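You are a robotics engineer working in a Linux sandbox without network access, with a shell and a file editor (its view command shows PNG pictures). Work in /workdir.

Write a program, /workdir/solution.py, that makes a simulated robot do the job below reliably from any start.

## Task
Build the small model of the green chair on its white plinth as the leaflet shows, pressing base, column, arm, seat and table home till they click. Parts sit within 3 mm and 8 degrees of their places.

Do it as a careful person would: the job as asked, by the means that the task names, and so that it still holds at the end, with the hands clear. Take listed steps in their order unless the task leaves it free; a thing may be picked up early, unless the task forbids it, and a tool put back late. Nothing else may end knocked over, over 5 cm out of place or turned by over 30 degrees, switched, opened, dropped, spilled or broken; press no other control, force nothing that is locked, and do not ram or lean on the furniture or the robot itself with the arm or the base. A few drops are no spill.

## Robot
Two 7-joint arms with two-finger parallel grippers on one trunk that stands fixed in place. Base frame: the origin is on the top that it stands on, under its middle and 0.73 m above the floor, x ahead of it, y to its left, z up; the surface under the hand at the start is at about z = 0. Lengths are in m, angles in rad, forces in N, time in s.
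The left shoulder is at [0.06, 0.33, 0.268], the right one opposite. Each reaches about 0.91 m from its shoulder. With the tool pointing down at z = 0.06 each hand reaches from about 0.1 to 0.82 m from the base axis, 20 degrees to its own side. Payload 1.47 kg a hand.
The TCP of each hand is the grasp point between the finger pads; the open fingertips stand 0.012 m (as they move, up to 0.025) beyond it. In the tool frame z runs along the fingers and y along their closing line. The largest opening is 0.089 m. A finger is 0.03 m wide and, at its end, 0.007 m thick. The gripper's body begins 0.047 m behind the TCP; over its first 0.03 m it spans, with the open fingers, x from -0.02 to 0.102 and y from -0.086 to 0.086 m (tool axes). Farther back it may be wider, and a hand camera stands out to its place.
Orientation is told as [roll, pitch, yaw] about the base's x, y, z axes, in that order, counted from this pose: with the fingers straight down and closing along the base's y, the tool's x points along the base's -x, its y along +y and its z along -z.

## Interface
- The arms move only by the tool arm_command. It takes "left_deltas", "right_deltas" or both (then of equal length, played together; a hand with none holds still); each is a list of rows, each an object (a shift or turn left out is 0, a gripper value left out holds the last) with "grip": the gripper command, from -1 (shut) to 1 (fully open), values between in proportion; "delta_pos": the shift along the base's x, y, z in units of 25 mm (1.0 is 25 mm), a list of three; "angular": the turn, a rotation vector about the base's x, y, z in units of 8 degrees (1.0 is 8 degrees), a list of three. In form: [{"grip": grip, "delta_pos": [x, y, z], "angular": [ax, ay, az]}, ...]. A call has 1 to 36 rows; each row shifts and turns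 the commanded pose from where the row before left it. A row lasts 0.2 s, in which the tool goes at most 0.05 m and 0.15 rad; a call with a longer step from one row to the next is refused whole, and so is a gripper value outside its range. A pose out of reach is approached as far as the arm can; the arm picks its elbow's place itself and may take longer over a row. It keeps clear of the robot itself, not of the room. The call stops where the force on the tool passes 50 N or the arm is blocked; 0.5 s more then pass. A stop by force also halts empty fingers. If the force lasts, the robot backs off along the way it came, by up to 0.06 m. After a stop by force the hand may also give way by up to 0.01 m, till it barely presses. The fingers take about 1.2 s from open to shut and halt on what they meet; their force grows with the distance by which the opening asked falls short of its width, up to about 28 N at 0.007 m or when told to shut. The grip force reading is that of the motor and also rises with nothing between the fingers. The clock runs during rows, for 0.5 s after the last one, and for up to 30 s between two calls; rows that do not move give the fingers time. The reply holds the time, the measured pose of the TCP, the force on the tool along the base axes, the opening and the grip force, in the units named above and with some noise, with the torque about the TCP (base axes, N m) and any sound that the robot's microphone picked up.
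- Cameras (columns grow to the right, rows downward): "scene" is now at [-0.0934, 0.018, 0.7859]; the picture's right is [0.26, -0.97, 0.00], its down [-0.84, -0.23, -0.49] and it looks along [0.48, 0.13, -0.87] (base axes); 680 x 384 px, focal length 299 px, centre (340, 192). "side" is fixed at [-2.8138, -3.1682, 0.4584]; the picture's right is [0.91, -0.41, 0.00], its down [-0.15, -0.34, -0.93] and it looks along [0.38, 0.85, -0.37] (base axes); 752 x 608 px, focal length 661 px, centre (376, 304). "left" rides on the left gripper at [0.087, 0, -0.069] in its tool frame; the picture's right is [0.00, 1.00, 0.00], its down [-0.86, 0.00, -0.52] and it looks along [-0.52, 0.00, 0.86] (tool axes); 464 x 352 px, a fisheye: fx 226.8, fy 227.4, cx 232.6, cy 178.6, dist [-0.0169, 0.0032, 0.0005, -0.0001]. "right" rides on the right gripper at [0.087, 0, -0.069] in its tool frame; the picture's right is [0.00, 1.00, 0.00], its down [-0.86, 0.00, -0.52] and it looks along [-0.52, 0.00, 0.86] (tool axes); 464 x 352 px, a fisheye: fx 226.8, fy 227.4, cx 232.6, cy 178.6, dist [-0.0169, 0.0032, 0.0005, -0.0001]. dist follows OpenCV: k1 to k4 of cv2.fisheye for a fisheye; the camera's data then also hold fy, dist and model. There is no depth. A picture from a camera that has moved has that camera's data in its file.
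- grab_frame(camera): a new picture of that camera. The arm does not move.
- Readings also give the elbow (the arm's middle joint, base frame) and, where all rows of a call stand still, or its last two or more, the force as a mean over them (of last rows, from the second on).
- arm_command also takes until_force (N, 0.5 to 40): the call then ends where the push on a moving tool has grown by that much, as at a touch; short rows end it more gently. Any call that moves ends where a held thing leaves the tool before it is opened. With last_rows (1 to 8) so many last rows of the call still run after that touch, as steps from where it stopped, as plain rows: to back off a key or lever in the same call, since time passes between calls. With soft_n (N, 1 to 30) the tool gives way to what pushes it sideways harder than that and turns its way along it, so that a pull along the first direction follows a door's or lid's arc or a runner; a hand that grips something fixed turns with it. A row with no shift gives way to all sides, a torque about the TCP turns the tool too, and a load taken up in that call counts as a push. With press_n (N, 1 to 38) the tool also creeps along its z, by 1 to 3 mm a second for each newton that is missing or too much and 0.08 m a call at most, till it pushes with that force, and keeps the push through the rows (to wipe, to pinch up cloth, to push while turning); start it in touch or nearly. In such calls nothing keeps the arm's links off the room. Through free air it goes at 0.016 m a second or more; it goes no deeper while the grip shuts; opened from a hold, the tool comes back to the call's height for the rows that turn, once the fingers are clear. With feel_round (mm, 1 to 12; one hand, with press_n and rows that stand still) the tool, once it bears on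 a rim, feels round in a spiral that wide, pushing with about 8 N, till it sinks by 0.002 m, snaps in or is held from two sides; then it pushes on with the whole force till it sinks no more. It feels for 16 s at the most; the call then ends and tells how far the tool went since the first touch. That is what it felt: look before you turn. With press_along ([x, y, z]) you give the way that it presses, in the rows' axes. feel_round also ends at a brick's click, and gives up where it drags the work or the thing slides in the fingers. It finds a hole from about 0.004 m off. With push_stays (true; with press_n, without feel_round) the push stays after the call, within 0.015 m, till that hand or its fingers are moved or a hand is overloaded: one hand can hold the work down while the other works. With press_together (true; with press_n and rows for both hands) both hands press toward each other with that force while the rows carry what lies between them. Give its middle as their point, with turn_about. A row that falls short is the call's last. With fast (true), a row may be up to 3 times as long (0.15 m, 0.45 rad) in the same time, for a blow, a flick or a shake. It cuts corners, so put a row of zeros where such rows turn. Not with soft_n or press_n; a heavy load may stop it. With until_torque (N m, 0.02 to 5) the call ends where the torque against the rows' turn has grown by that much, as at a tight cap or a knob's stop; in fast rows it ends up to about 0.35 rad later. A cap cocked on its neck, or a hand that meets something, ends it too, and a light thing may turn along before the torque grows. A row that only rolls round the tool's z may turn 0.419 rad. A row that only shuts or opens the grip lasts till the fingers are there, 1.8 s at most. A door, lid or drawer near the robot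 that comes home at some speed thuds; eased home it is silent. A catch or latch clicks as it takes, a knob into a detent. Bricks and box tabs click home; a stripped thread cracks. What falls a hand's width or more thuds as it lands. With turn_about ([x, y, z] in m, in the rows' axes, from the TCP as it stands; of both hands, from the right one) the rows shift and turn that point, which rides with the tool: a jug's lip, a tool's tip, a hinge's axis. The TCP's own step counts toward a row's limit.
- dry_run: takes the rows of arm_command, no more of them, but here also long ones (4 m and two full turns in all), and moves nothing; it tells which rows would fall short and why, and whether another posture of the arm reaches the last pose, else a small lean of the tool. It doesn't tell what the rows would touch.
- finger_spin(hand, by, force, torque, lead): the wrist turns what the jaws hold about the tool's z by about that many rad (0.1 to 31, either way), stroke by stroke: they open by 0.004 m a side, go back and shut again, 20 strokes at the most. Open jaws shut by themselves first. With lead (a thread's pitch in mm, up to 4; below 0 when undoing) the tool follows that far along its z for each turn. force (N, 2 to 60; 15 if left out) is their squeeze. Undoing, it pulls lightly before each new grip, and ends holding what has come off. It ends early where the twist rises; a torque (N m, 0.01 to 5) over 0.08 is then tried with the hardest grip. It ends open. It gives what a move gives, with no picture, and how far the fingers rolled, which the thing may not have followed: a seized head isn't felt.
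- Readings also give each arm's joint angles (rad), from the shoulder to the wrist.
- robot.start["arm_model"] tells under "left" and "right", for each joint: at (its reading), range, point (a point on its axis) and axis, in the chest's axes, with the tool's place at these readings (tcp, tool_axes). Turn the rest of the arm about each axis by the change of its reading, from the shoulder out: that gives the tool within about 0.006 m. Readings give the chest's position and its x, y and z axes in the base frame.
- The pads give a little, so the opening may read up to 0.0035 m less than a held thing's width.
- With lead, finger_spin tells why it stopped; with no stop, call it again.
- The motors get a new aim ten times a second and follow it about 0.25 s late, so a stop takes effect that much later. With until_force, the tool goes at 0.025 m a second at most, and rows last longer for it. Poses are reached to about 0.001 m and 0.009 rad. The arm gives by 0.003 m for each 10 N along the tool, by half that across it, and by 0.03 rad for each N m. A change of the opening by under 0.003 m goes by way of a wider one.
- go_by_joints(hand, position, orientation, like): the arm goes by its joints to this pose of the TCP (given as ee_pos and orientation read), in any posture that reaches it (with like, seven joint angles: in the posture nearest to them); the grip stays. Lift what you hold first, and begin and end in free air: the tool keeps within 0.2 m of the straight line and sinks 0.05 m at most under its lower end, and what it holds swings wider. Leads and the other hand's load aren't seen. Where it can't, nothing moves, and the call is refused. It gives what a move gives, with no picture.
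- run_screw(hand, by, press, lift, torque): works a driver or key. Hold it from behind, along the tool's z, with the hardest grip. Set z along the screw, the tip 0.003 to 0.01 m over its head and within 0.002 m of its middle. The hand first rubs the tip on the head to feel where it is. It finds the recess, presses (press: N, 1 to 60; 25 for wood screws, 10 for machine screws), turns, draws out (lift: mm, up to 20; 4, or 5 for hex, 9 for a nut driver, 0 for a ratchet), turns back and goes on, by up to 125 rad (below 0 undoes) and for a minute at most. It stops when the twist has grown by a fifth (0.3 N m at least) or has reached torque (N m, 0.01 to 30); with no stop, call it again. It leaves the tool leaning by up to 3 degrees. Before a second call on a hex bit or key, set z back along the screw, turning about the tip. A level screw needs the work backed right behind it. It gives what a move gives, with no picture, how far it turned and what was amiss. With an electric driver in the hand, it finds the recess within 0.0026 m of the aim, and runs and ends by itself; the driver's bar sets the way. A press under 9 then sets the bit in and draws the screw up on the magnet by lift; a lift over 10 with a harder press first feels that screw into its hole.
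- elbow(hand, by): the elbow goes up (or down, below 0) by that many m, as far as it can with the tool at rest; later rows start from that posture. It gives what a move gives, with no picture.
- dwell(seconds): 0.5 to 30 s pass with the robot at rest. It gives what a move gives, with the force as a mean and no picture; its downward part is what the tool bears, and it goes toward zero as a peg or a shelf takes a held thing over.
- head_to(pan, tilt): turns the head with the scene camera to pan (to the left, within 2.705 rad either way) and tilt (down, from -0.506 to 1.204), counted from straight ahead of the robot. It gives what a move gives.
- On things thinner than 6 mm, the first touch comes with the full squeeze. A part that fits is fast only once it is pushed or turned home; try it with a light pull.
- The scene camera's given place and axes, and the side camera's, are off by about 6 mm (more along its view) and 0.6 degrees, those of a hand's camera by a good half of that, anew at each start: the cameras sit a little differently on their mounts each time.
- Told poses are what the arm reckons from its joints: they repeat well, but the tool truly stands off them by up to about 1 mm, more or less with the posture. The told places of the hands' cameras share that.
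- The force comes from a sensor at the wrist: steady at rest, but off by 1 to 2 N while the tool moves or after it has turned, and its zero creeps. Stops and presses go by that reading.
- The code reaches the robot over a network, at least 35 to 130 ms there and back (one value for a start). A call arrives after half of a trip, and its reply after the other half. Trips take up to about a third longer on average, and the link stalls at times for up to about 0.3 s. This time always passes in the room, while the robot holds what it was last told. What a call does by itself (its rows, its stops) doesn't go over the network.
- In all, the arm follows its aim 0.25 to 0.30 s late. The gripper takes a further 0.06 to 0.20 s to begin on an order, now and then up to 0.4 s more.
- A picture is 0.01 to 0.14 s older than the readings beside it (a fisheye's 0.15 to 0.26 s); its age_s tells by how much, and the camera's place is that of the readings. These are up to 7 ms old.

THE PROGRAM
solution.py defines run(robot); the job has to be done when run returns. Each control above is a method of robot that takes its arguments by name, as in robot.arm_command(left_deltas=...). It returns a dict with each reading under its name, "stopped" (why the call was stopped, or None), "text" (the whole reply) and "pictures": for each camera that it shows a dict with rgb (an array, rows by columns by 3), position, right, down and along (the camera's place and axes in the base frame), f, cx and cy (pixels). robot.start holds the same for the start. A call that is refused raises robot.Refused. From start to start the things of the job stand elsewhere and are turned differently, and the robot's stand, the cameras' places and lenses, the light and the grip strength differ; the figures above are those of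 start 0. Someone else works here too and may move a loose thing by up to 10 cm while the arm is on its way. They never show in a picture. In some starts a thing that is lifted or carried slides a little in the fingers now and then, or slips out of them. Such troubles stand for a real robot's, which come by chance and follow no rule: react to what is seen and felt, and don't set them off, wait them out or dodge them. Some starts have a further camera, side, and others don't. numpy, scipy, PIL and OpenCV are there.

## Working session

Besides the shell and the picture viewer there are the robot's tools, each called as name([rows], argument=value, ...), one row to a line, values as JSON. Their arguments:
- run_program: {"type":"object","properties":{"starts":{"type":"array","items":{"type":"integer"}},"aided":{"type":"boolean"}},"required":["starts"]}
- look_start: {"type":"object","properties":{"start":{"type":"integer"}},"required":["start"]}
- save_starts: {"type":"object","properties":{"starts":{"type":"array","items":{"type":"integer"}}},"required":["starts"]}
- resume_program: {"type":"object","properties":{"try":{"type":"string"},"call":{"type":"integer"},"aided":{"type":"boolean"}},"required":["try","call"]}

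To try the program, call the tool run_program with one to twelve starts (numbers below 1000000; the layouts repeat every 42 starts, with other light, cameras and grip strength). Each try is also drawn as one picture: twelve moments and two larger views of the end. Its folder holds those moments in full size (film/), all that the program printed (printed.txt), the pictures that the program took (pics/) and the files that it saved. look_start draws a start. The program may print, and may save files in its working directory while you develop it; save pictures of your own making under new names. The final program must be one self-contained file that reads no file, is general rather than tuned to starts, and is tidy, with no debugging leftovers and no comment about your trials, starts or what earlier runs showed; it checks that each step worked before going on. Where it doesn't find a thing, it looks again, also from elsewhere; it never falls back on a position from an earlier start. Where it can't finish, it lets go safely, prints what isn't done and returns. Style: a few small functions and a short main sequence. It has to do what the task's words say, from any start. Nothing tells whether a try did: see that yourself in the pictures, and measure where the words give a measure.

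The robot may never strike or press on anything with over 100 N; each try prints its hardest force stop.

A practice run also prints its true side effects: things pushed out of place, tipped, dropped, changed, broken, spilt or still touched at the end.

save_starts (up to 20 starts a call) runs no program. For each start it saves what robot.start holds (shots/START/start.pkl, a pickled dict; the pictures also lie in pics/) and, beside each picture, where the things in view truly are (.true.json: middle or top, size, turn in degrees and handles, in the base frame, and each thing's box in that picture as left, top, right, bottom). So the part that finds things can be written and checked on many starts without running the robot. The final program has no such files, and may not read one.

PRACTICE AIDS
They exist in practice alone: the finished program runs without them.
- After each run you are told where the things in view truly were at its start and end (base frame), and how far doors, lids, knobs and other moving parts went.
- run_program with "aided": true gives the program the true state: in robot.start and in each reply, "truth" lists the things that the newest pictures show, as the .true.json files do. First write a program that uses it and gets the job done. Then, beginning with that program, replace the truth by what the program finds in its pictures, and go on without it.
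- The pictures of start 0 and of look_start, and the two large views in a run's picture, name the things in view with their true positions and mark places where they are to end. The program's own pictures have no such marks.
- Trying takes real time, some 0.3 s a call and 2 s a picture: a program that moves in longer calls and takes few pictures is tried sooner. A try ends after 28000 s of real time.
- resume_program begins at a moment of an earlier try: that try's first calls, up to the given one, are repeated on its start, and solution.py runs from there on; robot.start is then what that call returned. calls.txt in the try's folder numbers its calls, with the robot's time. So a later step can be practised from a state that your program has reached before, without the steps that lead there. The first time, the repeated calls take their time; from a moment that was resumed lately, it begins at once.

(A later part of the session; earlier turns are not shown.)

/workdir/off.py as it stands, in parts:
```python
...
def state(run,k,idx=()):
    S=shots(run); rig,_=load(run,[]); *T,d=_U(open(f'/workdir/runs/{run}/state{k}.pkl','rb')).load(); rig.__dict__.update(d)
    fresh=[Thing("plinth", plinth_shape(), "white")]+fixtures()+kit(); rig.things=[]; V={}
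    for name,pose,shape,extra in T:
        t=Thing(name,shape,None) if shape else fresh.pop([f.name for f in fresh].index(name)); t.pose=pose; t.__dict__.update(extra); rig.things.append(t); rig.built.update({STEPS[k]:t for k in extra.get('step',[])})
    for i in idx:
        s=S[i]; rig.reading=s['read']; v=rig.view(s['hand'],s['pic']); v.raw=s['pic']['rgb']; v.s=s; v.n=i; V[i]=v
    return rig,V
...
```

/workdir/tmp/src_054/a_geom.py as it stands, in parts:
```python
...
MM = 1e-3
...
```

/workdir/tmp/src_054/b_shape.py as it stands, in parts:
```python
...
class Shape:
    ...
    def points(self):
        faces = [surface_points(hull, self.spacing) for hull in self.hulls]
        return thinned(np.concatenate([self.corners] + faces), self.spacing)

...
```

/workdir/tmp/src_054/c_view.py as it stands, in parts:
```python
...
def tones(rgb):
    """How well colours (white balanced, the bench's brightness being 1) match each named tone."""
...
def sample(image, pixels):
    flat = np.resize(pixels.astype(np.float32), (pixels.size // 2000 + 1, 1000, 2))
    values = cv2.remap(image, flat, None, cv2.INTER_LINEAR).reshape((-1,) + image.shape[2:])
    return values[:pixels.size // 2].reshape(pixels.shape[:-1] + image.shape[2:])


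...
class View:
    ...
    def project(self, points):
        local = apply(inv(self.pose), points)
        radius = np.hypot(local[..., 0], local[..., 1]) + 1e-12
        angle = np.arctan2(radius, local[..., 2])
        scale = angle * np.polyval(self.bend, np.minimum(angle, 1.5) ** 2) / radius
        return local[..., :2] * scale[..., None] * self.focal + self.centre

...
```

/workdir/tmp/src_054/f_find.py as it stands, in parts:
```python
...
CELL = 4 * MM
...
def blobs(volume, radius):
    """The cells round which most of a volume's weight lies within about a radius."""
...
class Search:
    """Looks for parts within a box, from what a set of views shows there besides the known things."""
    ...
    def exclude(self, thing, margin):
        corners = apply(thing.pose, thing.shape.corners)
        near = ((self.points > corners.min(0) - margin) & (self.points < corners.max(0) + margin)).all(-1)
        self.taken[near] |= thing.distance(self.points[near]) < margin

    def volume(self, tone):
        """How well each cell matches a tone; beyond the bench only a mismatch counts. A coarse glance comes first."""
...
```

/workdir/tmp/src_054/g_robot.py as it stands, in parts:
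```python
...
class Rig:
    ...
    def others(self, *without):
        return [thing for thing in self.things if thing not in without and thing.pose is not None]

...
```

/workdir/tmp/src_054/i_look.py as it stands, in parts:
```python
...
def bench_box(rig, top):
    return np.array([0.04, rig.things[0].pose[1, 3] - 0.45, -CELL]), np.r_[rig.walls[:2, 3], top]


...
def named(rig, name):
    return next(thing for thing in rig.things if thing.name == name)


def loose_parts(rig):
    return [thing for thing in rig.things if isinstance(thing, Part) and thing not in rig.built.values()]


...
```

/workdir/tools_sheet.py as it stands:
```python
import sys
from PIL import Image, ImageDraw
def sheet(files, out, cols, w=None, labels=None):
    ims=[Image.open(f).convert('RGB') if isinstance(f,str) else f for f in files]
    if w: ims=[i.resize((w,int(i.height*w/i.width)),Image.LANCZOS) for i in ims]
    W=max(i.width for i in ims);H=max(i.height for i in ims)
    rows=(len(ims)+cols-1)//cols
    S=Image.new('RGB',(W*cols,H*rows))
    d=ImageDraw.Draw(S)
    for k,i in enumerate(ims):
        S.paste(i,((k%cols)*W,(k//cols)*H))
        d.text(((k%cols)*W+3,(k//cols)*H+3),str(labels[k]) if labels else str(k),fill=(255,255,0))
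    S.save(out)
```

```bash
cd /workdir && sed -n '1,/=== STEP 2 /p' runs/054_start84/log.txt | grep -vE "  marks|no route|refused" | sed -E 's/, / /g; s/^\[ *([0-9]+) c([0-9]+) p([0-9]+)\]/p\3/; s/([0-9]\.[0-9][0-9])[0-9]+/\1/g' | cut -c1-130 | head -64
```

```text
p24 leaflet <[541.4 102.5 0.0] [-0.0 0.0 -0.0]>
p24 parts board <[377.9 372.6 -0.0] [-0.0 -0.0 -0.7]>
p24 strip <[240.6 103.5 -0.0] [0.0 -0.0 -0.1]>
p24 table rest <[275.6 -167.4 -0.0] [-0.0 -0.0 -0.1]>
p24 seat 0.63 0.93 <[439.8 361.8 18.5] [-0.2 -0.5 -0.6]> 0.66 0.42 <[508.5 361.9 64.1] [103.2 -2.3 -147.0]>
p24 table 0.76 0.82 <[325.7 -162.6 20.0] [-0.4 -0.7 -0.2]> 0.72 0.82 <[325.7 -162.6 19.9] [-0.5 -0.6 -0.2]>
p24 star base 0.46 0.13 <[303.2 -200.9 32.2] [12.0 15.1 75.8]> 0.47 0.12 <[309.3 -194.9 28.3] [-2.0 18.7 74.4]>
p24 sign 0.68 0.84 <[228.9 -86.5 12.0] [-0.0 -0.0 0.2]> 0.53 0.86 <[230.9 -86.2 11.4] [6.1 0.9 -179.7]>
p24 tablet 0.77 0.94 <[276.5 -86.6 12.0] [-0.0 -0.0 0.2]> 0.53 0.95 <[275.8 -87.2 11.7] [-1.3 1.1 0.0]>
p24 bottle 0.39 0.90 <[225.0 179.1 11.7] [-1.3 -0.5 -33.1]> 0.38 0.89 <[224.9 179.2 11.5] [-0.9 -0.1 27.1]>
p24 swing arm 0.18 0.94 <[152.3 59.2 0.8] [-1.1 -2.9 -26.9]> 0.18 0.56 <[106.4 141.0 98.6] [66.1 -83.7 121.7]>
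p24 column 0.62 0.70 <[341.0 443.6 12.0] [-0.0 -0.0 -0.7]> 0.62 0.48 <[341.3 444.3 73.8] [177.9 -16.5 -0.5]>
p24 castor 0.43 0.45 <[456.1 -104.1 6.2] [-84.2 47.1 16.1]> 0.42 0.37 <[396.8 -185.5 19.9] [-124.5 119.3 -15.1]>
p24 castor 0.44 0.41 <[440.8 -200.6 20.5] [-1.3 163.1 49.0]> 0.43 0.35 <[397.5 -186.0 19.6] [88.3 153.5 4.2]>
p24 castor 0.40 0.39 <[405.0 -193.5 10.9] [-15.9 -114.3 -57.1]> 0.37 0.40 <[448.8 -225.1 6.3] [-59.0 34.2 93.5]>
p24 castor 0.35 0.69 <[453.8 -246.2 4.1] [-68.5 67.9 99.7]> 0.36 0.40 <[448.5 -209.2 4.9] [13.1 -86.5 122.5]>
p24 castor 0.47 0.38 <[450.5 -113.9 13.1] [97.0 4.9 -19.1]> 0.47 0.36 <[406.3 -142.8 20.9] [70.4 -140.3 -52.1]>
p24 plinth <[410.0 103.7 -0.0] [0.0 -0.0 -0.0]> [0.73 0.49]
p28 plinth <[409.7 102.7 -0.0] [0.0 -0.0 -0.1]>
p28 === STEP 0 sign cpu 102.9
p31 sign 0.79 0.72 <[228.9 -85.8 12.0] [-0.0 -0.0 0.0]> 0.64 0.74 <[227.6 -85.5 12.4] [-4.3 0.5 -179.9]>
p31 move sign True 0.16 left take 0.18 15° leave -0.02 15° -0.00 <[0.0 4.3 38.9] [119.3 119.3 -15.7]> <[310.5 102.9 15.5] [-0.0 -0
p32 pregrasp 0.72 [0.9 0.2 0.0] t0/0
p32 width 0.00 0.00
p35 in hand 0.77 0.87 <[0.2 -1.5 -0.1] [-0.8 -0.2 0.0]>
p35    vs truth [0.0 -0.8 -0.5] t0/0
p35 lowered [-0.54 -0.00 6.86] [0.0 0.2 0.2]
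p35 felt 2 [-0.24 0.29 0.36] [0.46 0.05 0.01] [0.1 0.3 0.3] stopped in row 8 (left hand): it sank and bears again or is held from 
p37 check 0.88 [0.8 -0.8 -1.6] t0/0
p37 sits? sign [0.45 0.14 -1.10] 0.74
p37 === STEP 1 castor cpu 109.5
p41 castor 0.40 0.38 <[452.5 -246.8 2.5] [-42.1 79.4 118.2]> 0.38 0.40 <[452.4 -246.6 2.1] [-11.7 -88.0 -127.4]>
p45 castor 0.60 0.27 <[446.3 -241.2 -2.2] [15.6 38.3 91.8]> 0.59 0.27 <[446.3 -241.2 -2.2] [15.6 38.3 91.8]>
p65 seat 0.66 0.95 <[439.7 361.8 18.6] [-0.1 -0.6 -0.7]> 0.62 0.95 <[439.7 361.8 18.6] [-0.0 -0.6 -0.6]>
p65 table 0.77 0.82 <[325.6 -162.6 20.2] [-0.2 -0.7 -0.2]> 0.77 0.81 <[325.6 -162.6 20.2] [-0.2 -0.7 -0.2]>
p65 star base 0.47 0.09 <[295.4 -225.8 48.3] [-9.4 11.3 -7.1]> 0.47 0.10 <[295.6 -225.1 47.5] [-9.6 12.4 -7.6]>
p65 tablet 0.75 0.93 <[276.3 -86.6 12.0] [-0.0 -0.0 0.0]> 0.60 0.94 <[274.8 -87.3 12.0] [-1.4 2.6 -0.2]>
p65 bottle 0.40 0.90 <[224.6 179.2 10.9] [-0.8 0.5 -37.2]> 0.40 0.88 <[224.4 179.1 10.8] [-1.2 0.7 -26.6]>
p65 swing arm 0.33 0.96 <[152.2 59.6 0.7] [-0.5 -2.4 -26.9]> 0.33 0.67 <[101.2 153.9 100.8] [70.8 -89.5 115.4]>
p65 column 0.61 0.66 <[340.7 443.5 12.0] [-0.0 -0.0 -0.7]> 0.46 0.55 <[338.1 441.1 -3.6] [-3.2 4.0 0.1]>
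p65 castor 0.49 0.61 <[461.4 -92.5 -2.1] [-1.8 -17.9 -68.5]> 0.49 0.61 <[461.4 -92.5 -2.1] [-1.8 -17.9 -68.5]>
p65 castor 0.45 0.41 <[440.3 -195.1 23.5] [176.8 18.8 11.7]> 0.42 0.25 <[405.1 -179.7 22.4] [116.2 121.8 -63.5]>
p65 castor 0.47 0.39 <[404.4 -182.4 14.8] [112.9 43.2 -104.3]> 0.47 0.39 <[404.4 -182.4 14.8] [112.9 43.2 -104.3]>
p65 castor 0.43 0.56 <[377.5 -119.7 2.8] [-41.0 -39.6 11.9]> 0.45 0.42 <[448.2 -234.4 9.4] [-65.8 -42.5 -39.7]>
p65 castor 0.43 0.63 <[453.8 -242.2 -3.0] [-27.0 1.5 80.7]> 0.43 0.63 <[453.8 -242.2 -3.0] [-27.0 1.5 80.7]>
p65 FAILED the castor had to be searched for 
p69 castor 0.21 0.24 <[451.7 -86.2 7.8] [-108.5 67.5 -110.5]> 0.21 0.24 <[452.3 -86.1 7.0] [66.2 69.8 20.5]>
p74 castor 0.58 0.58 <[457.7 -77.5 -0.5] [-5.0 46.2 -57.7]> 0.58 0.58 <[457.7 -77.5 -0.5] [-5.0 46.2 -57.7]>
p78 castor 0.21 0.15 <[462.5 -80.7 -3.9] [-9.0 8.3 -9.8]> 0.21 0.15 <[462.5 -80.7 -3.9] [-9.0 8.3 -9.8]>
p98 seat 0.68 0.93 <[439.9 361.8 18.4] [-0.3 -0.6 -0.7]> 0.64 0.93 <[439.9 361.8 18.4] [-0.3 -0.6 -0.7]>
p98 table 0.80 0.93 <[305.6 -153.7 19.5] [-0.1 -0.5 4.7]> 0.80 0.93 <[305.6 -153.7 19.6] [-0.1 -0.6 4.7]>
p98 star base 0.65 0.89 <[402.8 -108.8 -0.8] [0.1 -0.3 -131.5]> 0.50 0.10 <[293.6 -222.1 32.4] [4.3 22.0 7.8]>
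p98 tablet 0.54 0.90 <[247.6 -82.6 12.4] [-1.0 0.1 5.5]> 0.53 0.90 <[247.6 -82.6 12.4] [-0.9 0.1 5.5]>
p98 bottle 0.41 0.91 <[224.5 179.3 10.4] [0.4 1.0 47.7]> 0.41 0.91 <[224.4 179.2 10.4] [-0.3 1.3 -33.7]>
p98 swing arm 0.32 0.95 <[152.0 60.1 0.2] [-0.5 -2.4 -26.9]> 0.32 0.66 <[102.1 156.7 99.5] [71.4 -87.3 115.6]>
p98 column 0.62 0.75 <[343.3 448.2 -0.5] [5.4 -1.3 -3.6]> 0.77 0.55 <[342.4 444.7 12.0] [-0.0 -0.0 -0.7]>
p98 castor 0.49 0.66 <[206.0 -174.1 32.1] [-95.5 50.7 117.2]> 0.49 0.63 <[196.7 -160.7 31.8] [82.7 -6.9 36.8]>
p98 castor 0.32 0.71 <[202.2 -172.6 15.4] [16.3 -28.4 -87.9]> 0.30 0.72 <[200.8 -171.6 15.3] [14.2 -17.4 -88.5]>
p98 castor 0.26 0.79 <[232.9 103.6 22.8] [115.0 74.4 83.2]> 0.27 0.75 <[239.4 101.0 27.0] [8.1 170.0 48.5]>
p98 castor 0.23 0.92 <[171.1 -53.1 7.9] [91.9 -26.8 -80.1]> 0.24 0.91 <[163.7 -63.4 12.0] [-115.2 -35.0 -19.3]>
p98 castor 0.21 0.86 <[284.2 219.3 12.8] [-114.6 62.3 78.3]> 0.21 0.85 <[281.9 218.8 14.1] [-110.0 77.0 58.6]>
p98 FAILED the castor had to be searched for 
p102 castor 0.41 0.81 <[163.1 -55.6 1.4] [-4.2 1.4 -118.1]> 0.41 0.81 <[163.1 -55.7 1.4] [2.8 3.2 109.0]>
p102 move castor True 0.57 left take 0.35 10° leave 0.21 10° 0 <[3.8 0.0 30.7] [-0.0 -170.0 -0.0]> <[489.7 102.6 16.0] [-0.0 -0.0 
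```

```bash
cd /workdir && cat src/f_find.py
```

```text
# ---------------------------------------------------------------- finding things in pictures

CELL = 4 * MM


def lattice(low, high, cell):
    return np.stack(np.meshgrid(*[np.arange(a, b + cell / 2, cell) for a, b in zip(low, high)], indexing="ij"), -1)


def cover(view, things):
    """Mask of the pixels that show these things."""
    mask = np.zeros(view.grey.shape, np.uint8)
    for thing in things:
        for hull in thing.shape.hulls:
            corners = apply(thing.pose, hull.points)
            corners = corners if len(corners) > 8 else np.linspace(corners, corners[:, None], 5).reshape(-1, 3)
            if (apply(inv(view.pose), corners)[:, 2] > 0).all():
                cv2.fillConvexPoly(mask, cv2.convexHull(view.project(corners).round().astype(np.int32)), 1)
    return cv2.dilate(mask, np.ones((3, 3)))


def bench_mask(view, walls):
    """Mask of the pixels that look down between the walls and the robot."""
    rays, walls = view.pixel_rays(), np.r_[walls, [[1, 0, 0, 0.04]]]
    ends = view.eye + rays * view.eye[2] / np.maximum(-rays[..., 2:], 0.01)
    return cv2.resize(((ends @ walls[:, :3].T + walls[:, 3]).min(-1) > 0).astype(np.float32), view.grey.shape[::-1])


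def seen(views, images, masks, points):
    """For each point, the mean of the images over the views that show it, the near ones counting most."""
    total = np.zeros(points.shape[:-1] + (3,))
    for view, image, mask in zip(views, images, masks):
        weight = 1 / dot(points - view.eye, points - view.eye)[..., None]
        total[..., :2] += weight * sample(np.dstack([image * mask, mask]).astype(np.float32), view.project(points))
        total[..., 2:] += weight
    return total[..., 0] / np.maximum(total[..., 1], 0.35 * total[..., 2])


def find_walls(views):
    """Planes along the far and the left edge of the bench's wooden top."""
    cells = lattice((0.1, -0.7, 0), (1.1, 1.2, 0), 5 * MM)[:, :, 0]
    wood = seen(views, [tones(view.rgb)["wood"] for view in views], [view.clear for view in views], cells) > 0.5
    patches = ndimage.label(ndimage.binary_opening(wood, np.ones((7, 7))))[0]
    large = (patches > 0) & (np.bincount(patches.ravel())[patches] > 600)
    far, left = cells[large.sum(1) > 15, 0, 0].max(), cells[0, large.sum(0) > 25, 1].max()
    return np.array([[-1, 0, 0, far - 0.005], [0, -1, 0, left - 0.005]])


def find_clutter(views, low, high, known):
    """Tall things that are no part of the kit: no view shows the bench or a known thing through them."""
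    points = lattice((*low[:2], 0.06), (*high[:2], 0.3), 8 * MM)
    images = [(1 - tones(view.rgb)["wood"]) * (1 - cover(view, known)) for view in views]
    solid = np.ones(points.shape[:3], bool)
    for level in range(points.shape[2]):
        below = solid[..., level].copy()
        solid[below, level:] = seen(views, images, [view.clear for view in views], points[below, level])[:, None] > 0.85
    patches, count = ndimage.label(solid[..., 0], np.ones((3, 3)))
    for patch in range(1, count + 1):
        cloud = points[solid & (patches == patch)[..., None]]
        if cloud[:, 2].max() > 0.1:
            corners = (np.r_[cloud, cloud * (X + Y)][:, None] / MM + box((-9, 9), (-9, 9), [9])).reshape(-1, 3)
            yield Thing("clutter", Shape([corners[ConvexHull(corners).vertices]], spacing=8), None, np.eye(4))


def find_fixture(thing, views, low, high, others):
    """The pose of something that lies flat on the bench, facing the robot: its tone inside, another round it."""
    cells, reach = lattice((*low[:2], 0.0119), (*high[:2], 0.0119), 2 * MM)[:, :, 0], 0.24
    votes = [np.where(cover(view, others), -1, 2 * match[thing.tone] - match["wood"] - match["white"])
             for view in views for match in [tones(view.rgb)]]
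    votes = seen(views, votes, [view.clear for view in views], cells)
    votes, best = np.maximum(votes, np.median(votes)), []
    offsets = lattice((-reach, -reach, 0.0119), (reach, reach, 0.0119), 2 * MM)[:, :, 0]
    gap = Shape([np.concatenate(thing.shape.hulls[0].points / MM * [[X + Y + Z], [X + Y]])]).distance(offsets)
    inside, ring = (gap < 0) * (1 + 5 * (gap > -0.015)), (gap < 0.018) & (thing.shape.distance(offsets) > 0.003)
    for yaw in range(-20, 21):
        kernel = ndimage.rotate(inside / inside.sum() - ring / ring.sum(), yaw, reshape=False, order=1)
        scores = cv2.filter2D(votes, -1, kernel, borderType=cv2.BORDER_REPLICATE)
        best.append((scores.max(), scores.argmax(), yaw))
    _, cell, yaw = max(best)
    pose = shift(cells.reshape(-1, 3)[cell] * (X + Y)) @ turn(Z * yaw * DEG)
    return fit(thing, pose, views, others, (5, 4, 3, 2, 2), LEVEL)


@functools.cache
def probes(shape, count=60):
    """Points on a shape, and points just beside it."""
    faces = np.concatenate([surface_points(hull, shape.spacing) for hull in shape.hulls[:shape.coloured]])
    eyes = shape.middle + unit(RANDOM.normal(size=(12, 3)))
    beside = np.concatenate([point + out * 7 * MM for point, out in (shape.outline(eye, MM) for eye in eyes)])
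    return np.r_[RANDOM.choice(thinned(faces, shape.spacing), count), RANDOM.choice(beside, count)]


def apart(shape, pose, other):
    """How far two poses of a shape differ, turns that map it onto itself not counting."""
    return shape.distance(apply(inv(pose) @ other, shape.corners)).max()


def blobs(volume, radius):
    """The cells round which most of a volume's weight lies within about a radius."""
    weight = [ndimage.gaussian_filter(np.maximum(volume, 0), share * radius / CELL, truncate=2.5, mode="nearest")
              for share in (0.4, 1)]
    weight = weight[0] - 0.8 * weight[1]
    peaks = np.argwhere((weight == ndimage.maximum_filter(weight, 5)) & (weight > 0.02 * weight.max()))
    return peaks[np.argsort(-weight[tuple(peaks.T)])[:6]]


def likely_poses(part, volume, cell, place):
    """Climb from many random poses round a cell to a few, with scores, in which a part fills the blob there."""
    size, local = part.shape.radius, probes(part.shape)
    pivot, first = local[:len(local) // 2].mean(0), np.maximum(cell - int(2 * size / CELL) - 4, 0)
    volume = volume[tuple(map(slice, first, cell + int(2 * size / CELL) + 5))]
    count, offsets = int(80 + 3000 * size), (np.argwhere(volume > -1) + first - cell) * CELL
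    weights = np.maximum(volume.ravel(), 1e-6) ** 2 * (norm(offsets) < 1.2 * size)
    turns, places = part.guesses(20 * count).as_matrix(), RANDOM.choice(offsets, 20 * count, p=weights / weights.sum())
    places -= dot(turns, RANDOM.choice(local[:len(local) // 2] - pivot, (20 * count, 1)))
    for blur in (0.12, 0.06, 0):
        blurred = ndimage.gaussian_filter(volume, blur * size / CELL)
        for _ in range(8):
            tries = max(3, count // len(places)) if len(places) <= count else 1
            steps = RANDOM.normal(0, MM + 0.6 * blur * size, (len(places), tries, 6)) * (np.arange(tries) > 0)[:, None]
            swings = Rotation.from_rotvec(steps[..., 3:].reshape(-1, 3) / (size + 0.01)).as_matrix()
            turns, places = swings.reshape(-1, tries, 3, 3) @ turns[:, None], places[:, None] + steps[..., :3]
            cells = (turns @ (local - pivot).T + places[..., None]) / CELL + (cell - first)[:, None]
            on, beside = np.split(ndimage.map_coordinates(blurred, np.moveaxis(cells, 2, 0), order=1, mode="nearest"), 2, -1)
            scores = on.mean(-1) - np.maximum(beside, 0).mean(-1) * (1 - 6 * blur)
            keep = np.argsort(-scores.max(1))[:int(np.clip(0.85 * len(places), 16, count))]
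            turns, places, scores = (values[keep, scores.argmax(1)[keep]] for values in (turns, places, scores))
    found = []
    for score, attitude, offset in zip(scores, turns, places):
        pose = shift(place + offset) @ turn(rotvec(attitude)) @ shift(-pivot)
        if len(found) < 4 and all(apart(part.shape, pose, other) > 0.12 * size + MM for _, other in found):
            found.append((score, pose))
    return found


def credit(thing, pose, views, others):
    """How believable a pose is: its outline is seen, and the thing neither hovers nor sinks into the bench or another."""
    points = apply(pose, thing.shape.corners)
    gaps = np.min([other.distance(points) for other in others], 0)
    gap, sunk = min(points[:, 2].min(), max(gaps.min(), 0)), np.mean(gaps < 0)
    return agreement(thing, pose, views, others) - 0.3 * ramp(abs(gap), 2 * MM, 8 * MM) - 0.5 * ramp(sunk, 0.5, 0.7)


def marked(part, poses, points, views, image):
    """For each pose, the mean of an image (a function of the view) at those points (mm) of a part that it shows."""
    scores = np.zeros(len(poses))
    for view in views:
        values = sample(image(view), view.project(apply(poses, points * MM)))
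        for k, eye in enumerate(apply(inv(poses), view.eye[None])[:, 0]):
            scores[k] += np.mean(values[k] * (part.shape.depth(eye, unit(points * MM - eye)) > norm(points * MM - eye) - 3 * MM))
    return scores / len(views)


def stem_direction(centre, views):
    """Which way a castor's stem points from its round body: a spot or a streak, paler than that and bluer than wood."""
    ways = thinned(unit(lattice(-np.ones(3), np.ones(3), 2 / 15).reshape(-1, 3)), 0.06)
    scores = 0.02 * ways[:, 2] - (ways[:, 2] < -0.72) - 0.08 * (abs(ways[:, 2] - 0.62) < 0.31)  # it seldom rests aslant
    for view in views:
        image, half = view.rgb @ np.float32([-0.6, 0, 1]), round(5 * MM / PIXEL / norm(view.eye - centre))
        lines = [cv2.line(np.zeros([2 * half + 1] * 2, np.uint8), half - end, half + end, 1)
                 for end in (half * turns(np.eye(4), 16)[:8, :2, 0]).round().astype(int)]
        spots, sight = image - np.max([cv2.morphologyEx(image, cv2.MORPH_OPEN, line) for line in lines], 0), unit(centre - view.eye)
        spot = sample(cv2.GaussianBlur(spots.clip(0, 0.3), (0, 0), 1), view.project(centre + ways * 0.013))
        on, *beside = (sample(image, view.project(centre + ways * 0.012 + side * unit(np.cross(ways, sight))))
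                       for side in (0, -4 * MM, 4 * MM))
        shine = (spot ** 0.5 + (on - np.max(beside, 0)).clip(0, 0.3) ** 0.5) / 2
        scores += (shine - np.median(shine)) * (ways @ sight < 0.7) / len(views)
    return unit(np.exp(scores / 0.01) @ ways)


def right_way_round(part, pose, views):
    """Tell poses of much the same outline apart, by a castor's stem or by another part's mark."""
    def mark(view):
        blue, square = view.rgb[..., 2], np.ones([int(8 * MM / PIXEL / norm(view.eye - pose[:3, 3]) + 2) | 1] * 2)
        if part.name in ("sign", "column"):
            return cv2.morphologyEx(blue, cv2.MORPH_TOPHAT if part.name == "sign" else cv2.MORPH_GRADIENT, square).clip(0, 0.6)
        return tones(view.rgb)["dark"] if part.name == "table" else -blue.clip(0.4, 1)

    if part.name == "castor":
        centre = apply(pose, 8 * MM * Z[None])[0]
        stem = stem_direction(centre, views)
        tilt = np.interp(np.arccos(stem[2]) / DEG, (12, 14, 60, 72, 95, 105), (0, 14, 60, 90, 90, 129))  # as it can rest
        return shift(centre) @ turn(Z * np.arctan2(stem[1], stem[0])) @ turn(Y * tilt * DEG) @ shift(-8 * MM * Z)
    if part.name in MARKS and (part.name != "column" or pose[2, 2] < 0.9):
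        poses = pose @ [np.eye(4), *(part.twins or half_turns(part.shape.middle / MM, [X, Y, Z]))]
        pose = poses[np.argmax(marked(part, poses, MARKS[part.name], views, mark) + poses[:, 2, 2].round() * (part.name != "table"))]
    return tool_pose(pose[:3, 3], pose[:3, 2], np.cross(Z, pose[:3, 2])) if part.looks == ROUND and pose[2, 2] < 0.9 else pose


def stem_stands(pose, views):
    """Whether steep views show the bright tip of a castor's stem, against its black body, just over some place."""
    offsets = lattice((-0.007, -0.007, 0), (0.007, 0.007, 0), 0.5 * MM).reshape(-1, 1, 3)
    tip, body = (np.log(0.06 + np.array([sample(view.rgb[..., 2], view.project(apply(pose, lathe([ring]) * MM) + offsets))
                                         for view in views])) for ring in ((1, 21.5), (4.3, 16)))
    contrast = (tip.mean(-1) - np.percentile(body, 70, axis=-1)).mean(0)
    log("  stem", contrast.max(), offsets[contrast.argmax()] / MM)
    return contrast.max() > 0.55 and norm(offsets[contrast.argmax(), 0]) < 3.5 * MM


def grounded(part, pose, views, others):
    """Refit a part that seems to rest on the bench or on a board, so that it does."""
    gaps = apply(pose, part.shape.corners)[:, 2].min() - np.array([0, BOARD * MM])
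    gap = min(gaps, key=abs)
    return fit(part, shift(-Z * gap) @ pose, views, others, (4, 2), LEVEL) if abs(gap) < 3 * MM and part.shape.radius < 0.05 else pose


class Search:
    """Looks for parts within a box, from what a set of views shows there besides the known things."""

    def __init__(self, views, low, high, known, walls):
        self.views, self.points, self.known = views, lattice(low, high, CELL), list(known)
        hiding = [thing for thing in known if thing.shape.middle[2] > 0.03 or isinstance(thing, Part)]
        self.masks = [(view.clear * (1 - cover(view, hiding)), bench_mask(view, walls)) for view in views]
        self.taken, self.volumes = self.points[..., 2] < -MM, {}
        for thing in known:
            self.exclude(thing, -MM)

    def exclude(self, thing, margin):
        corners = apply(thing.pose, thing.shape.corners)
        near = ((self.points > corners.min(0) - margin) & (self.points < corners.max(0) + margin)).all(-1)
        self.taken[near] |= thing.distance(self.points[near]) < margin

    def volume(self, tone):
        """How well each cell matches a tone; beyond the bench only a mismatch counts. A coarse glance comes first."""
        if tone not in self.volumes:
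            images = [tones(view.rgb)[tone].astype(np.float32) for view in self.views]
            masks = [shown * np.maximum(bench, image < 0.3) for image, (shown, bench) in zip(images, self.masks)]
            spread = [cv2.dilate(image, np.ones((9, 9))) for image in images]
            glance = seen(self.views, spread, masks, self.points[::3, ::3, ::3]) > 0.45
            promising = glance[np.ix_(*[np.minimum(np.arange(1, n + 1), n - 1) // 3 for n in self.taken.shape])]
            self.volumes[tone], promising = np.zeros(self.taken.shape, np.float32), promising & ~self.taken
            self.volumes[tone][promising] = seen(self.views, images, masks, self.points[promising]) ** 3
        return np.where(self.taken, -0.5, self.volumes[tone])

    def guesses(self, part, variety):
        """Rows of (score, pose, doubt): in its holder's socket, where it was before, and where its tone is seen."""
        volume = self.volume(part.tone)
        girth = int(0.9 * sum(hull.area for hull in part.shape.hulls) ** 0.5 / CELL)
        volume -= ndimage.grey_opening(np.where(self.taken, 1, volume), (girth, girth, 1), mode="nearest") * ~self.taken
        found = {variety * rank - score: (score, pose, FREE) for cell in blobs(volume, part.shape.radius)
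                 for rank, (score, pose) in enumerate(likely_poses(part, volume, cell, self.points[tuple(cell)]))}
        found = [found[key] for key in sorted(found)]
        best, (holder, socket) = found[0][0] if found else 0, SOCKETS.get(part.name, (None, None))
        return ([(best + 0.15, thing.pose @ shift(np.multiply(socket, MM)), LEVEL) for thing in self.known if thing.name == holder]
                + [(best, part.pose, FREE)] * (part.pose is not None) + found[:8])

    def fitted(self, part, score, guess, doubt):
        middle = part.middle(guess)
        views = sorted(self.views, key=lambda view: norm(middle - view.eye) / (view.shows(middle) + 0.1))[:6]
        reach = (0.005 + 0.2 * part.shape.radius) / PIXEL / norm(middle - views[0].eye)
        pose = fit(part, guess, views, self.known, np.geomspace(max(reach, 3), 2, 6).round(), doubt)
        return score, credit(part, pose, views, self.known), pose, views

    def find(self, part):
        """The pose in which the views show a part, and how believable it is."""
        found = []
        for enough, variety in ((0.65, 0), (0.65, 0.1), (0.55, 0), (0.5, 0.1)):
            if all(row[1] < enough for row in found):
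                found += [self.fitted(part, *guess) for guess in self.guesses(part, variety)]
                for score, _, pose, _ in sorted(found, key=lambda row: row[0] + row[1])[-1:]:
                    found += [self.fitted(part, score, pose @ twin, FREE) for twin in part.twins]
        log(part.name, *[x for f in sorted(found, key=lambda f: -f[0] - f[1])[:2] for x in f[:3]])
        _, sure, pose, views = max(found, key=lambda row: row[0] + row[1], default=(0, 0, None, None))
        return grounded(part, right_way_round(part, pose, views), views, self.known) if found else None, sure
```

```bash
cd /workdir && cat sv.py off.py tfind.py | head -80; sed -n '/^def tones/,/^class View/p' src/c_view.py | head -50; python sv.py 054_start84 4 6 8 10 66 75
```

```text
# usage: python sv.py RUN idx... [z=ZOOM@x,y,z(mm)]  -> tmp/a.png
from off import *
run=sys.argv[1]; idx=[int(a) for a in sys.argv[2:] if '=' not in a]; z=[a[2:] for a in sys.argv[2:] if a.startswith('z=')]
rig,V=load(run,idx); ims=[]
for v in V:
    im=v.raw
    if z:
        k,p=z[0].split('@'); k=float(k); uv=v.project(np.array([eval(p)])*MM)[0]
        im=cv2.warpAffine(v.raw,np.array([[k,0,170-k*uv[0]],[0,k,170-k*uv[1]]]),(340,340),flags=cv2.INTER_CUBIC)
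    ims.append(Image.fromarray((255*(im/np.percentile(im,99.5)).clip(0,1)**.8).astype(np.uint8)[::-1,::-1]))
sheet(ims,'tmp/a.png',min(len(ims),4 if z else 3))
import pickle, numpy as np, cv2, sys, time, types, glob, os
from PIL import Image
from tools_sheet import sheet
def _f(x):
    if isinstance(x,np.ndarray) and x.shape==(4,4): return '<%s %s>'%(np.round(x[:3,3]*1e3,1).tolist(),np.round(rotvec(x)/DEG,1).tolist())
    if isinstance(x,np.ndarray): return str(np.round(x,3).tolist())
    if isinstance(x,(float,np.floating)): return '%.4g'%x
    return str(x)
VERBOSE=[0]
def log(*a):
    if VERBOSE[0]: print(*map(_f,a))
def say(*a): print(*map(_f,a))
for f in sorted(glob.glob('/workdir/src/*.py')): exec(compile(open(f).read(),f,'exec'))
np.set_printoptions(precision=2,suppress=True,linewidth=200)
def shots(run):
    out=[]
    with open(f'/workdir/runs/{run}/shots.pkl','rb') as f:
        while 1:
            try: out.append(pickle.load(f))
            except EOFError: return out
def pin_y(run):
    i=int(run.split('start')[1])%42
    return .104+{25:50,9:400,**{k:100 for k in (2,3,6,13,22,34,37)},**{k:200 for k in (30,31,41)}}.get(i,0)/1e3
def load(run,idx=None):
    S=shots(run); r0=dict(S[0]['read']); r0.setdefault('arm_model',pickle.load(open('/workdir/shots/0/start.pkl','rb'))['arm_model'])
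    r0['pictures']={**pickle.load(open('/workdir/shots/0/start.pkl','rb'))['pictures'],**({s['hand']:s['pic'] for s in S[:2]} if S[0]['hand']!=S[1]['hand'] else {})}
    rig=Rig(types.SimpleNamespace(start=r0)); V=[]
    for i,s in enumerate(S):
        if idx is not None and i not in idx: continue
        rig.reading=s['read']; v=rig.view(s['hand'],s['pic']); v.raw=s['pic']['rgb']; v.s=s; v.n=i; V.append(v)
    if os.path.exists(f'/workdir/tmp/{run}.mount'):
        for h,m in pickle.load(open(f'/workdir/tmp/{run}.mount','rb')).items(): rig.cameras[h].mount=m
    return rig,V
def truths(V):
    out=[]
    for v in V[::-1]:
        for t in v.s['truth'] or []:
            if not any(o['name']==t['name'] and norm(np.subtract(o['centre'],t['centre']))<(.012 if 'castor' in t['name'] or 'marker' in t['name'] else .2) for o in out): out.append(t)
    return out
def overlay(v,thing,pose,size=300,others=(),zoom=1.15):
    p,o,e,c=outline_errors(thing,pose,v,2,others); uv=v.project(apply(pose,thing.shape.corners))
    m=(uv.min(0)+uv.max(0))/2; k=size/(np.ptp(uv,axis=0).max()*zoom+8)
    im=cv2.warpAffine(v.raw,np.array([[k,0,size/2-k*m[0]],[0,k,size/2-k*m[1]]]),(size,size),flags=cv2.INTER_CUBIC)
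    im=(255*(im/max(np.percentile(im,99),1)).clip(0,1)**.75).astype(np.uint8)
    for q,ee,cc in zip((v.project(p)-m)*k+size/2,e,c): cv2.circle(im,q.round().astype(int),1,(0,255,0) if abs(ee)<1 and cc>.4 else (255,0,0),-1)
    return Image.fromarray(im)
SURVEYS=[os.path.basename(p) for p in sorted(glob.glob('/workdir/runs/02[45]_*'))]
class _U(pickle.Unpickler):
    def persistent_load(s,n): return globals()[n]
def state(run,k,idx=()):
    S=shots(run); rig,_=load(run,[]); *T,d=_U(open(f'/workdir/runs/{run}/state{k}.pkl','rb')).load(); rig.__dict__.update(d)
    fresh=[Thing("plinth", plinth_shape(), "white")]+fixtures()+kit(); rig.things=[]; V={}
    for name,pose,shape,extra in T:
        t=Thing(name,shape,None) if shape else fresh.pop([f.name for f in fresh].index(name)); t.pose=pose; t.__dict__.update(extra); rig.things.append(t); rig.built.update({STEPS[k]:t for k in extra.get('step',[])})
    for i in idx:
        s=S[i]; rig.reading=s['read']; v=rig.view(s['hand'],s['pic']); v.raw=s['pic']['rgb']; v.s=s; v.n=i; V[i]=v
    return rig,V
def P(x,y,z,*r): return shift(np.array([x,y,z])*MM)@turn(np.array(r or (0,0,0))*DEG)
def lean(T): return '%d°'%round(np.arccos(np.clip(-T[2,2],-1,1))/DEG)
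# offline survey on recorded scan pictures; saves tmp/RUN.found
from off import *
def tilt(T): return round(np.arccos(np.clip(T[2,2],-1,1))/DEG)
VERBOSE[0]='-v' in sys.argv
def report(things,TR):
    out=[]
    for p in things:
        if not isinstance(p,Part): continue
        if p.pose is None: out.append(p.name+' NONE'); continue
        c=[t_ for t_ in TR if t_['name'].endswith(p.name)]
def tones(rgb):
    """How well colours (white balanced, the bench's brightness being 1) match each named tone."""
    light = np.log(rgb + 0.06)
    red, blue, light = light[..., 0] - light[..., 1], light[..., 2] - light[..., 1], light[..., 1]
    warmth = red - blue
    match = {"green": ramp(-blue - 1.9 * np.maximum(red, -0.05), 0.15, 0.45),
             "red": ramp(red - 0.5 * abs(blue), 0.15, 0.4), "blue": ramp(warmth + np.maximum(red, 0) * 3, -0.08, -0.28)}
    rest = 1 - np.maximum.reduce(list(match.values()))
    match["dark"] = rest * ramp(light + 3 * np.maximum(warmth, 0.05), 0.75, -0.15)
    match["black"] = match["dark"] * ramp(light, -0.15, -0.5)
    match["white"] = rest * ramp(warmth, 0.26, 0.12) * ramp(light, -0.3, 0.2)
    match["wood"] = (rest - match["dark"]) * ramp(warmth, 0.14, 0.28)
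    match["grey"] = rest - match["wood"]
    match["screen"] = np.maximum(match["blue"], ramp(light, 0.1, -0.4))
    match["oak"] = rest * ramp(warmth + 0.1 * light, 0.32, 0.52)
    return match


def sample(image, pixels):
    flat = np.resize(pixels.astype(np.float32), (pixels.size // 2000 + 1, 1000, 2))
    values = cv2.remap(image, flat, None, cv2.INTER_LINEAR).reshape((-1,) + image.shape[2:])
    return values[:pixels.size // 2].reshape(pixels.shape[:-1] + image.shape[2:])


class Camera:
    """How a hand's camera sits on its mount, and its colour cast. The open, dark grey pads give a first measure."""

    def __init__(self, picture):
        self.mount, self.white = np.eye(4), np.full(3, np.median(picture["rgb"]), np.float32)
        view = View(picture, self)
        view.told = CAMERA
        pad = box((-15.4, 13.5), (44.9, 53), (-26, 11.5))
        pads = Thing("pads", Shape([pad, pad * [1, -1, 1]]), "dark")
        error = fit(pads, np.eye(4), [view], reaches=(16, 12, 7, 4, 2, 2), doubt=(0.01, 1e-5))
        self.mount = inv(CAMERA) @ inv(error) @ CAMERA
        faces = box(np.arange(-8, 8), (-45, 45), np.arange(-18, 4)) * MM
        self.white = sample(picture["rgb"], view.project(faces)).mean(0) * [2.3, 2.35, 2.3]

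    def balanced(self, rgb):
        """A picture without colour cast, in which the bench's brightness is 1."""
        rgb = cv2.GaussianBlur((rgb / self.white).astype(np.float32), (0, 0), 0.6)
        wood = (abs(rgb[..., 0] / (rgb[..., 2] + 0.01) - 1.7) < 0.4) & (rgb[..., 1] > 0.2)
        return rgb / np.percentile(rgb[wood, 1], 60) if wood.mean() > 0.05 else rgb


class View:
```

View /workdir/tmp/a.png

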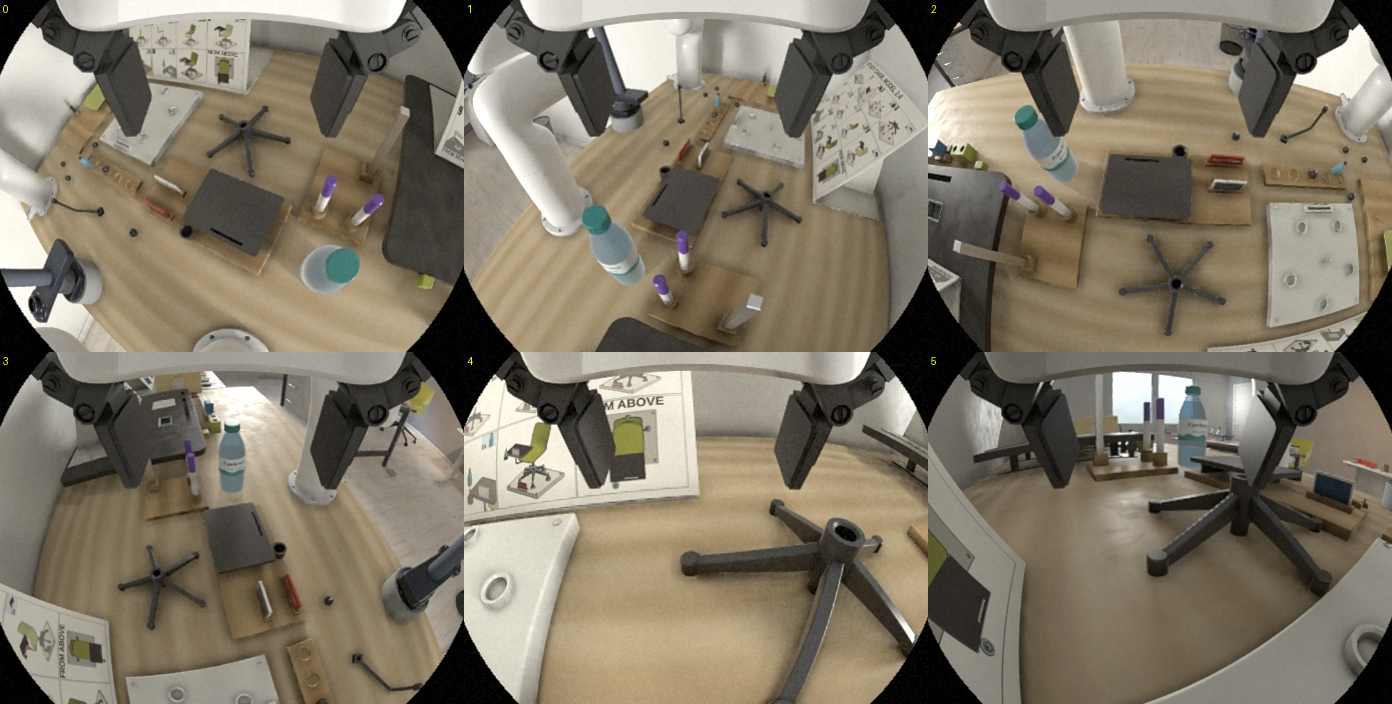

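```bash
cd /workdir && cat > tmp/s84.py <<'EOF'
from off import *
run='054_start84'
rig,V=state(run,0,range(24)); views=list(V.values())
parts=[p for p in loose_parts(rig)]
low,high=bench_box(rig,0.154)
s=Search(views,low,high,rig.others(*parts),rig.walls)
for n in('seat','table'):
    s.exclude(named(rig,n),0.005); s.known.append(named(rig,n))
part=named(rig,'star base'); part.pose=None
vol=s.volume('dark'); v0=vol.copy()
girth = int(0.9 * sum(hull.area for hull in part.shape.hulls) ** 0.5 / CELL); print('girth',girth)
vol -= ndimage.grey_opening(np.where(s.taken, 1, vol), (girth, girth, 1), mode="nearest") * ~s.taken
for c in blobs(vol,part.shape.radius): print(s.points[tuple(c)]/MM)
ims=[Image.fromarray((255*a.max(2).clip(0,1)).astype(np.uint8)[::-1,::-1]).resize((464,352)) for a in (v0,vol)]
for i in (4,6,8,10):
    t=tones(V[i].rgb); ims.append(Image.fromarray((255*np.dstack([t['dark'],t['wood'],t['green']]).clip(0,1)).astype(np.uint8)[::-1,::-1]))
sheet(ims,'tmp/a.png',3)
for h,c in rig.cameras.items(): print(h,c.white)
for i in (4,6,8,10,14,16): print(i, V[i].s['hand'], sample(V[i].rgb,V[i].project(np.array([[.435,-.163,.03],[.28,-.22,.035],[.41,.13,.016],[.5,-.3,0]]))).round(2).tolist())
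EOF
OMP_NUM_THREADS=1 PYTHONPATH=. timeout 300 python tmp/s84.py | head -30
```

```text
Traceback (most recent call last):
  File "/workdir/tmp/s84.py", line 1, in <module>
    from off import *
  File "/workdir/off.py", line 1, in <module>
    import pickle, numpy as np, cv2, sys, time, types, glob, os
ModuleNotFoundError: No module named 'cv2'
```

View /workdir/tmp/a.png

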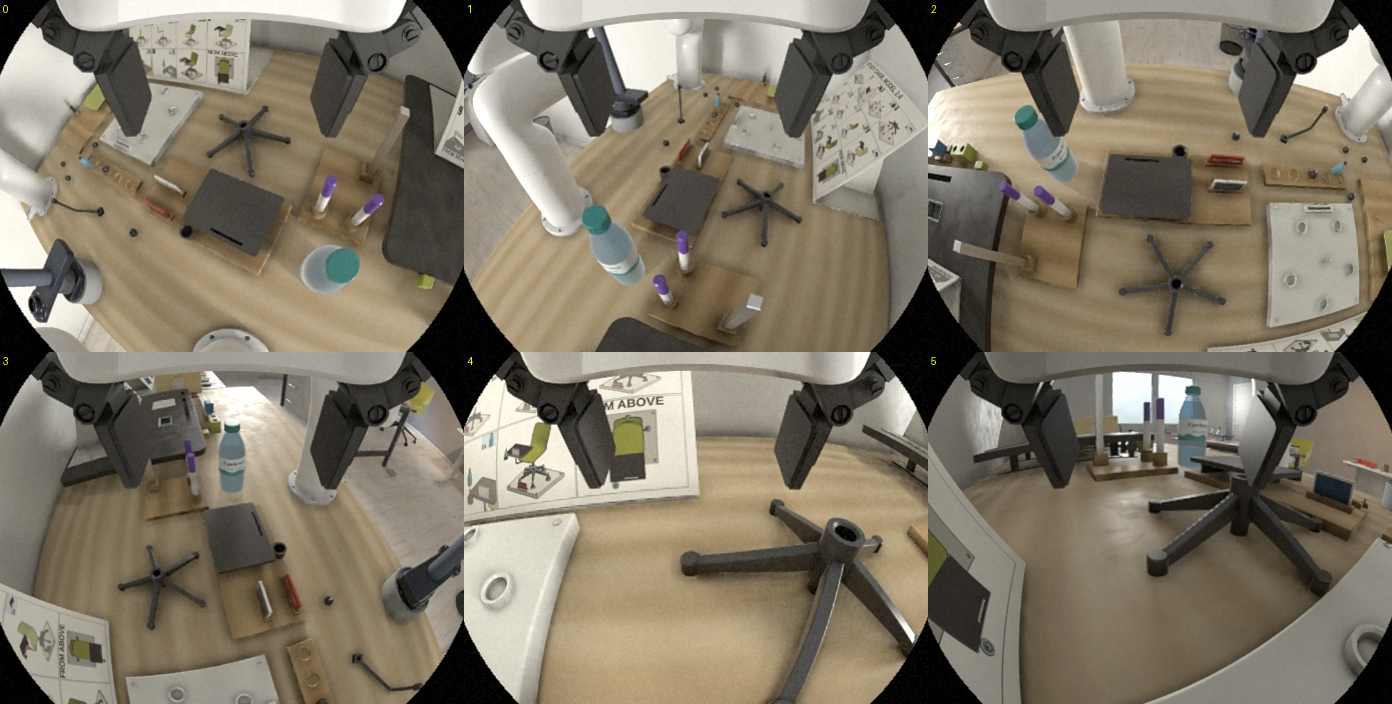

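```bash
cd /workdir && cp tmp/s84.py s84.py && OMP_NUM_THREADS=1 timeout 300 python s84.py | head -30
```

```text
girth 31
[ 288.   -207.25   56.  ]
[ 432.   -159.25   24.  ]
[324.   108.75  36.  ]
left [84.48 79.7  68.89]
right [94.28 93.61 84.43]
4 right [[0.4300000071525574, 0.4099999964237213, 0.4399999976158142], [0.44999998807907104, 0.4300000071525574, 0.4399999976158142], [0.44999998807907104, 0.4300000071525574, 0.4399999976158142], [0.4000000059604645, 0.3499999940395355, 0.3100000023841858]]
6 right [[0.4000000059604645, 0.38999998569488525, 0.41999998688697815], [0.49000000953674316, 0.4699999988079071, 0.4699999988079071], [1.2999999523162842, 1.2699999809265137, 1.2999999523162842], [1.159999966621399, 1.0099999904632568, 0.8500000238418579]]
8 right [[0.009999999776482582, 0.009999999776482582, 0.009999999776482582], [0.46000000834465027, 0.4399999976158142, 0.4300000071525574], [1.4900000095367432, 1.4700000286102295, 1.4900000095367432], [1.2200000286102295, 1.0700000524520874, 0.8899999856948853]]
10 right [[0.4000000059604645, 0.4099999964237213, 0.41999998688697815], [0.5400000214576721, 0.5199999809265137, 0.5400000214576721], [0.0, 0.0, 0.0], [1.190000057220459, 1.0499999523162842, 0.8700000047683716]]
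14 left [[0.20000000298023224, 0.18000000715255737, 0.15000000596046448], [0.47999998927116394, 0.4300000071525574, 0.46000000834465027], [1.399999976158142, 1.399999976158142, 1.4299999475479126], [1.149999976158142, 1.0199999809265137, 0.8299999833106995]]
16 left [[0.0, 0.0, 0.0], [0.0, 0.0, 0.0], [1.3799999952316284, 1.3600000143051147, 1.399999976158142], [0.0, 0.0, 0.0]]
```

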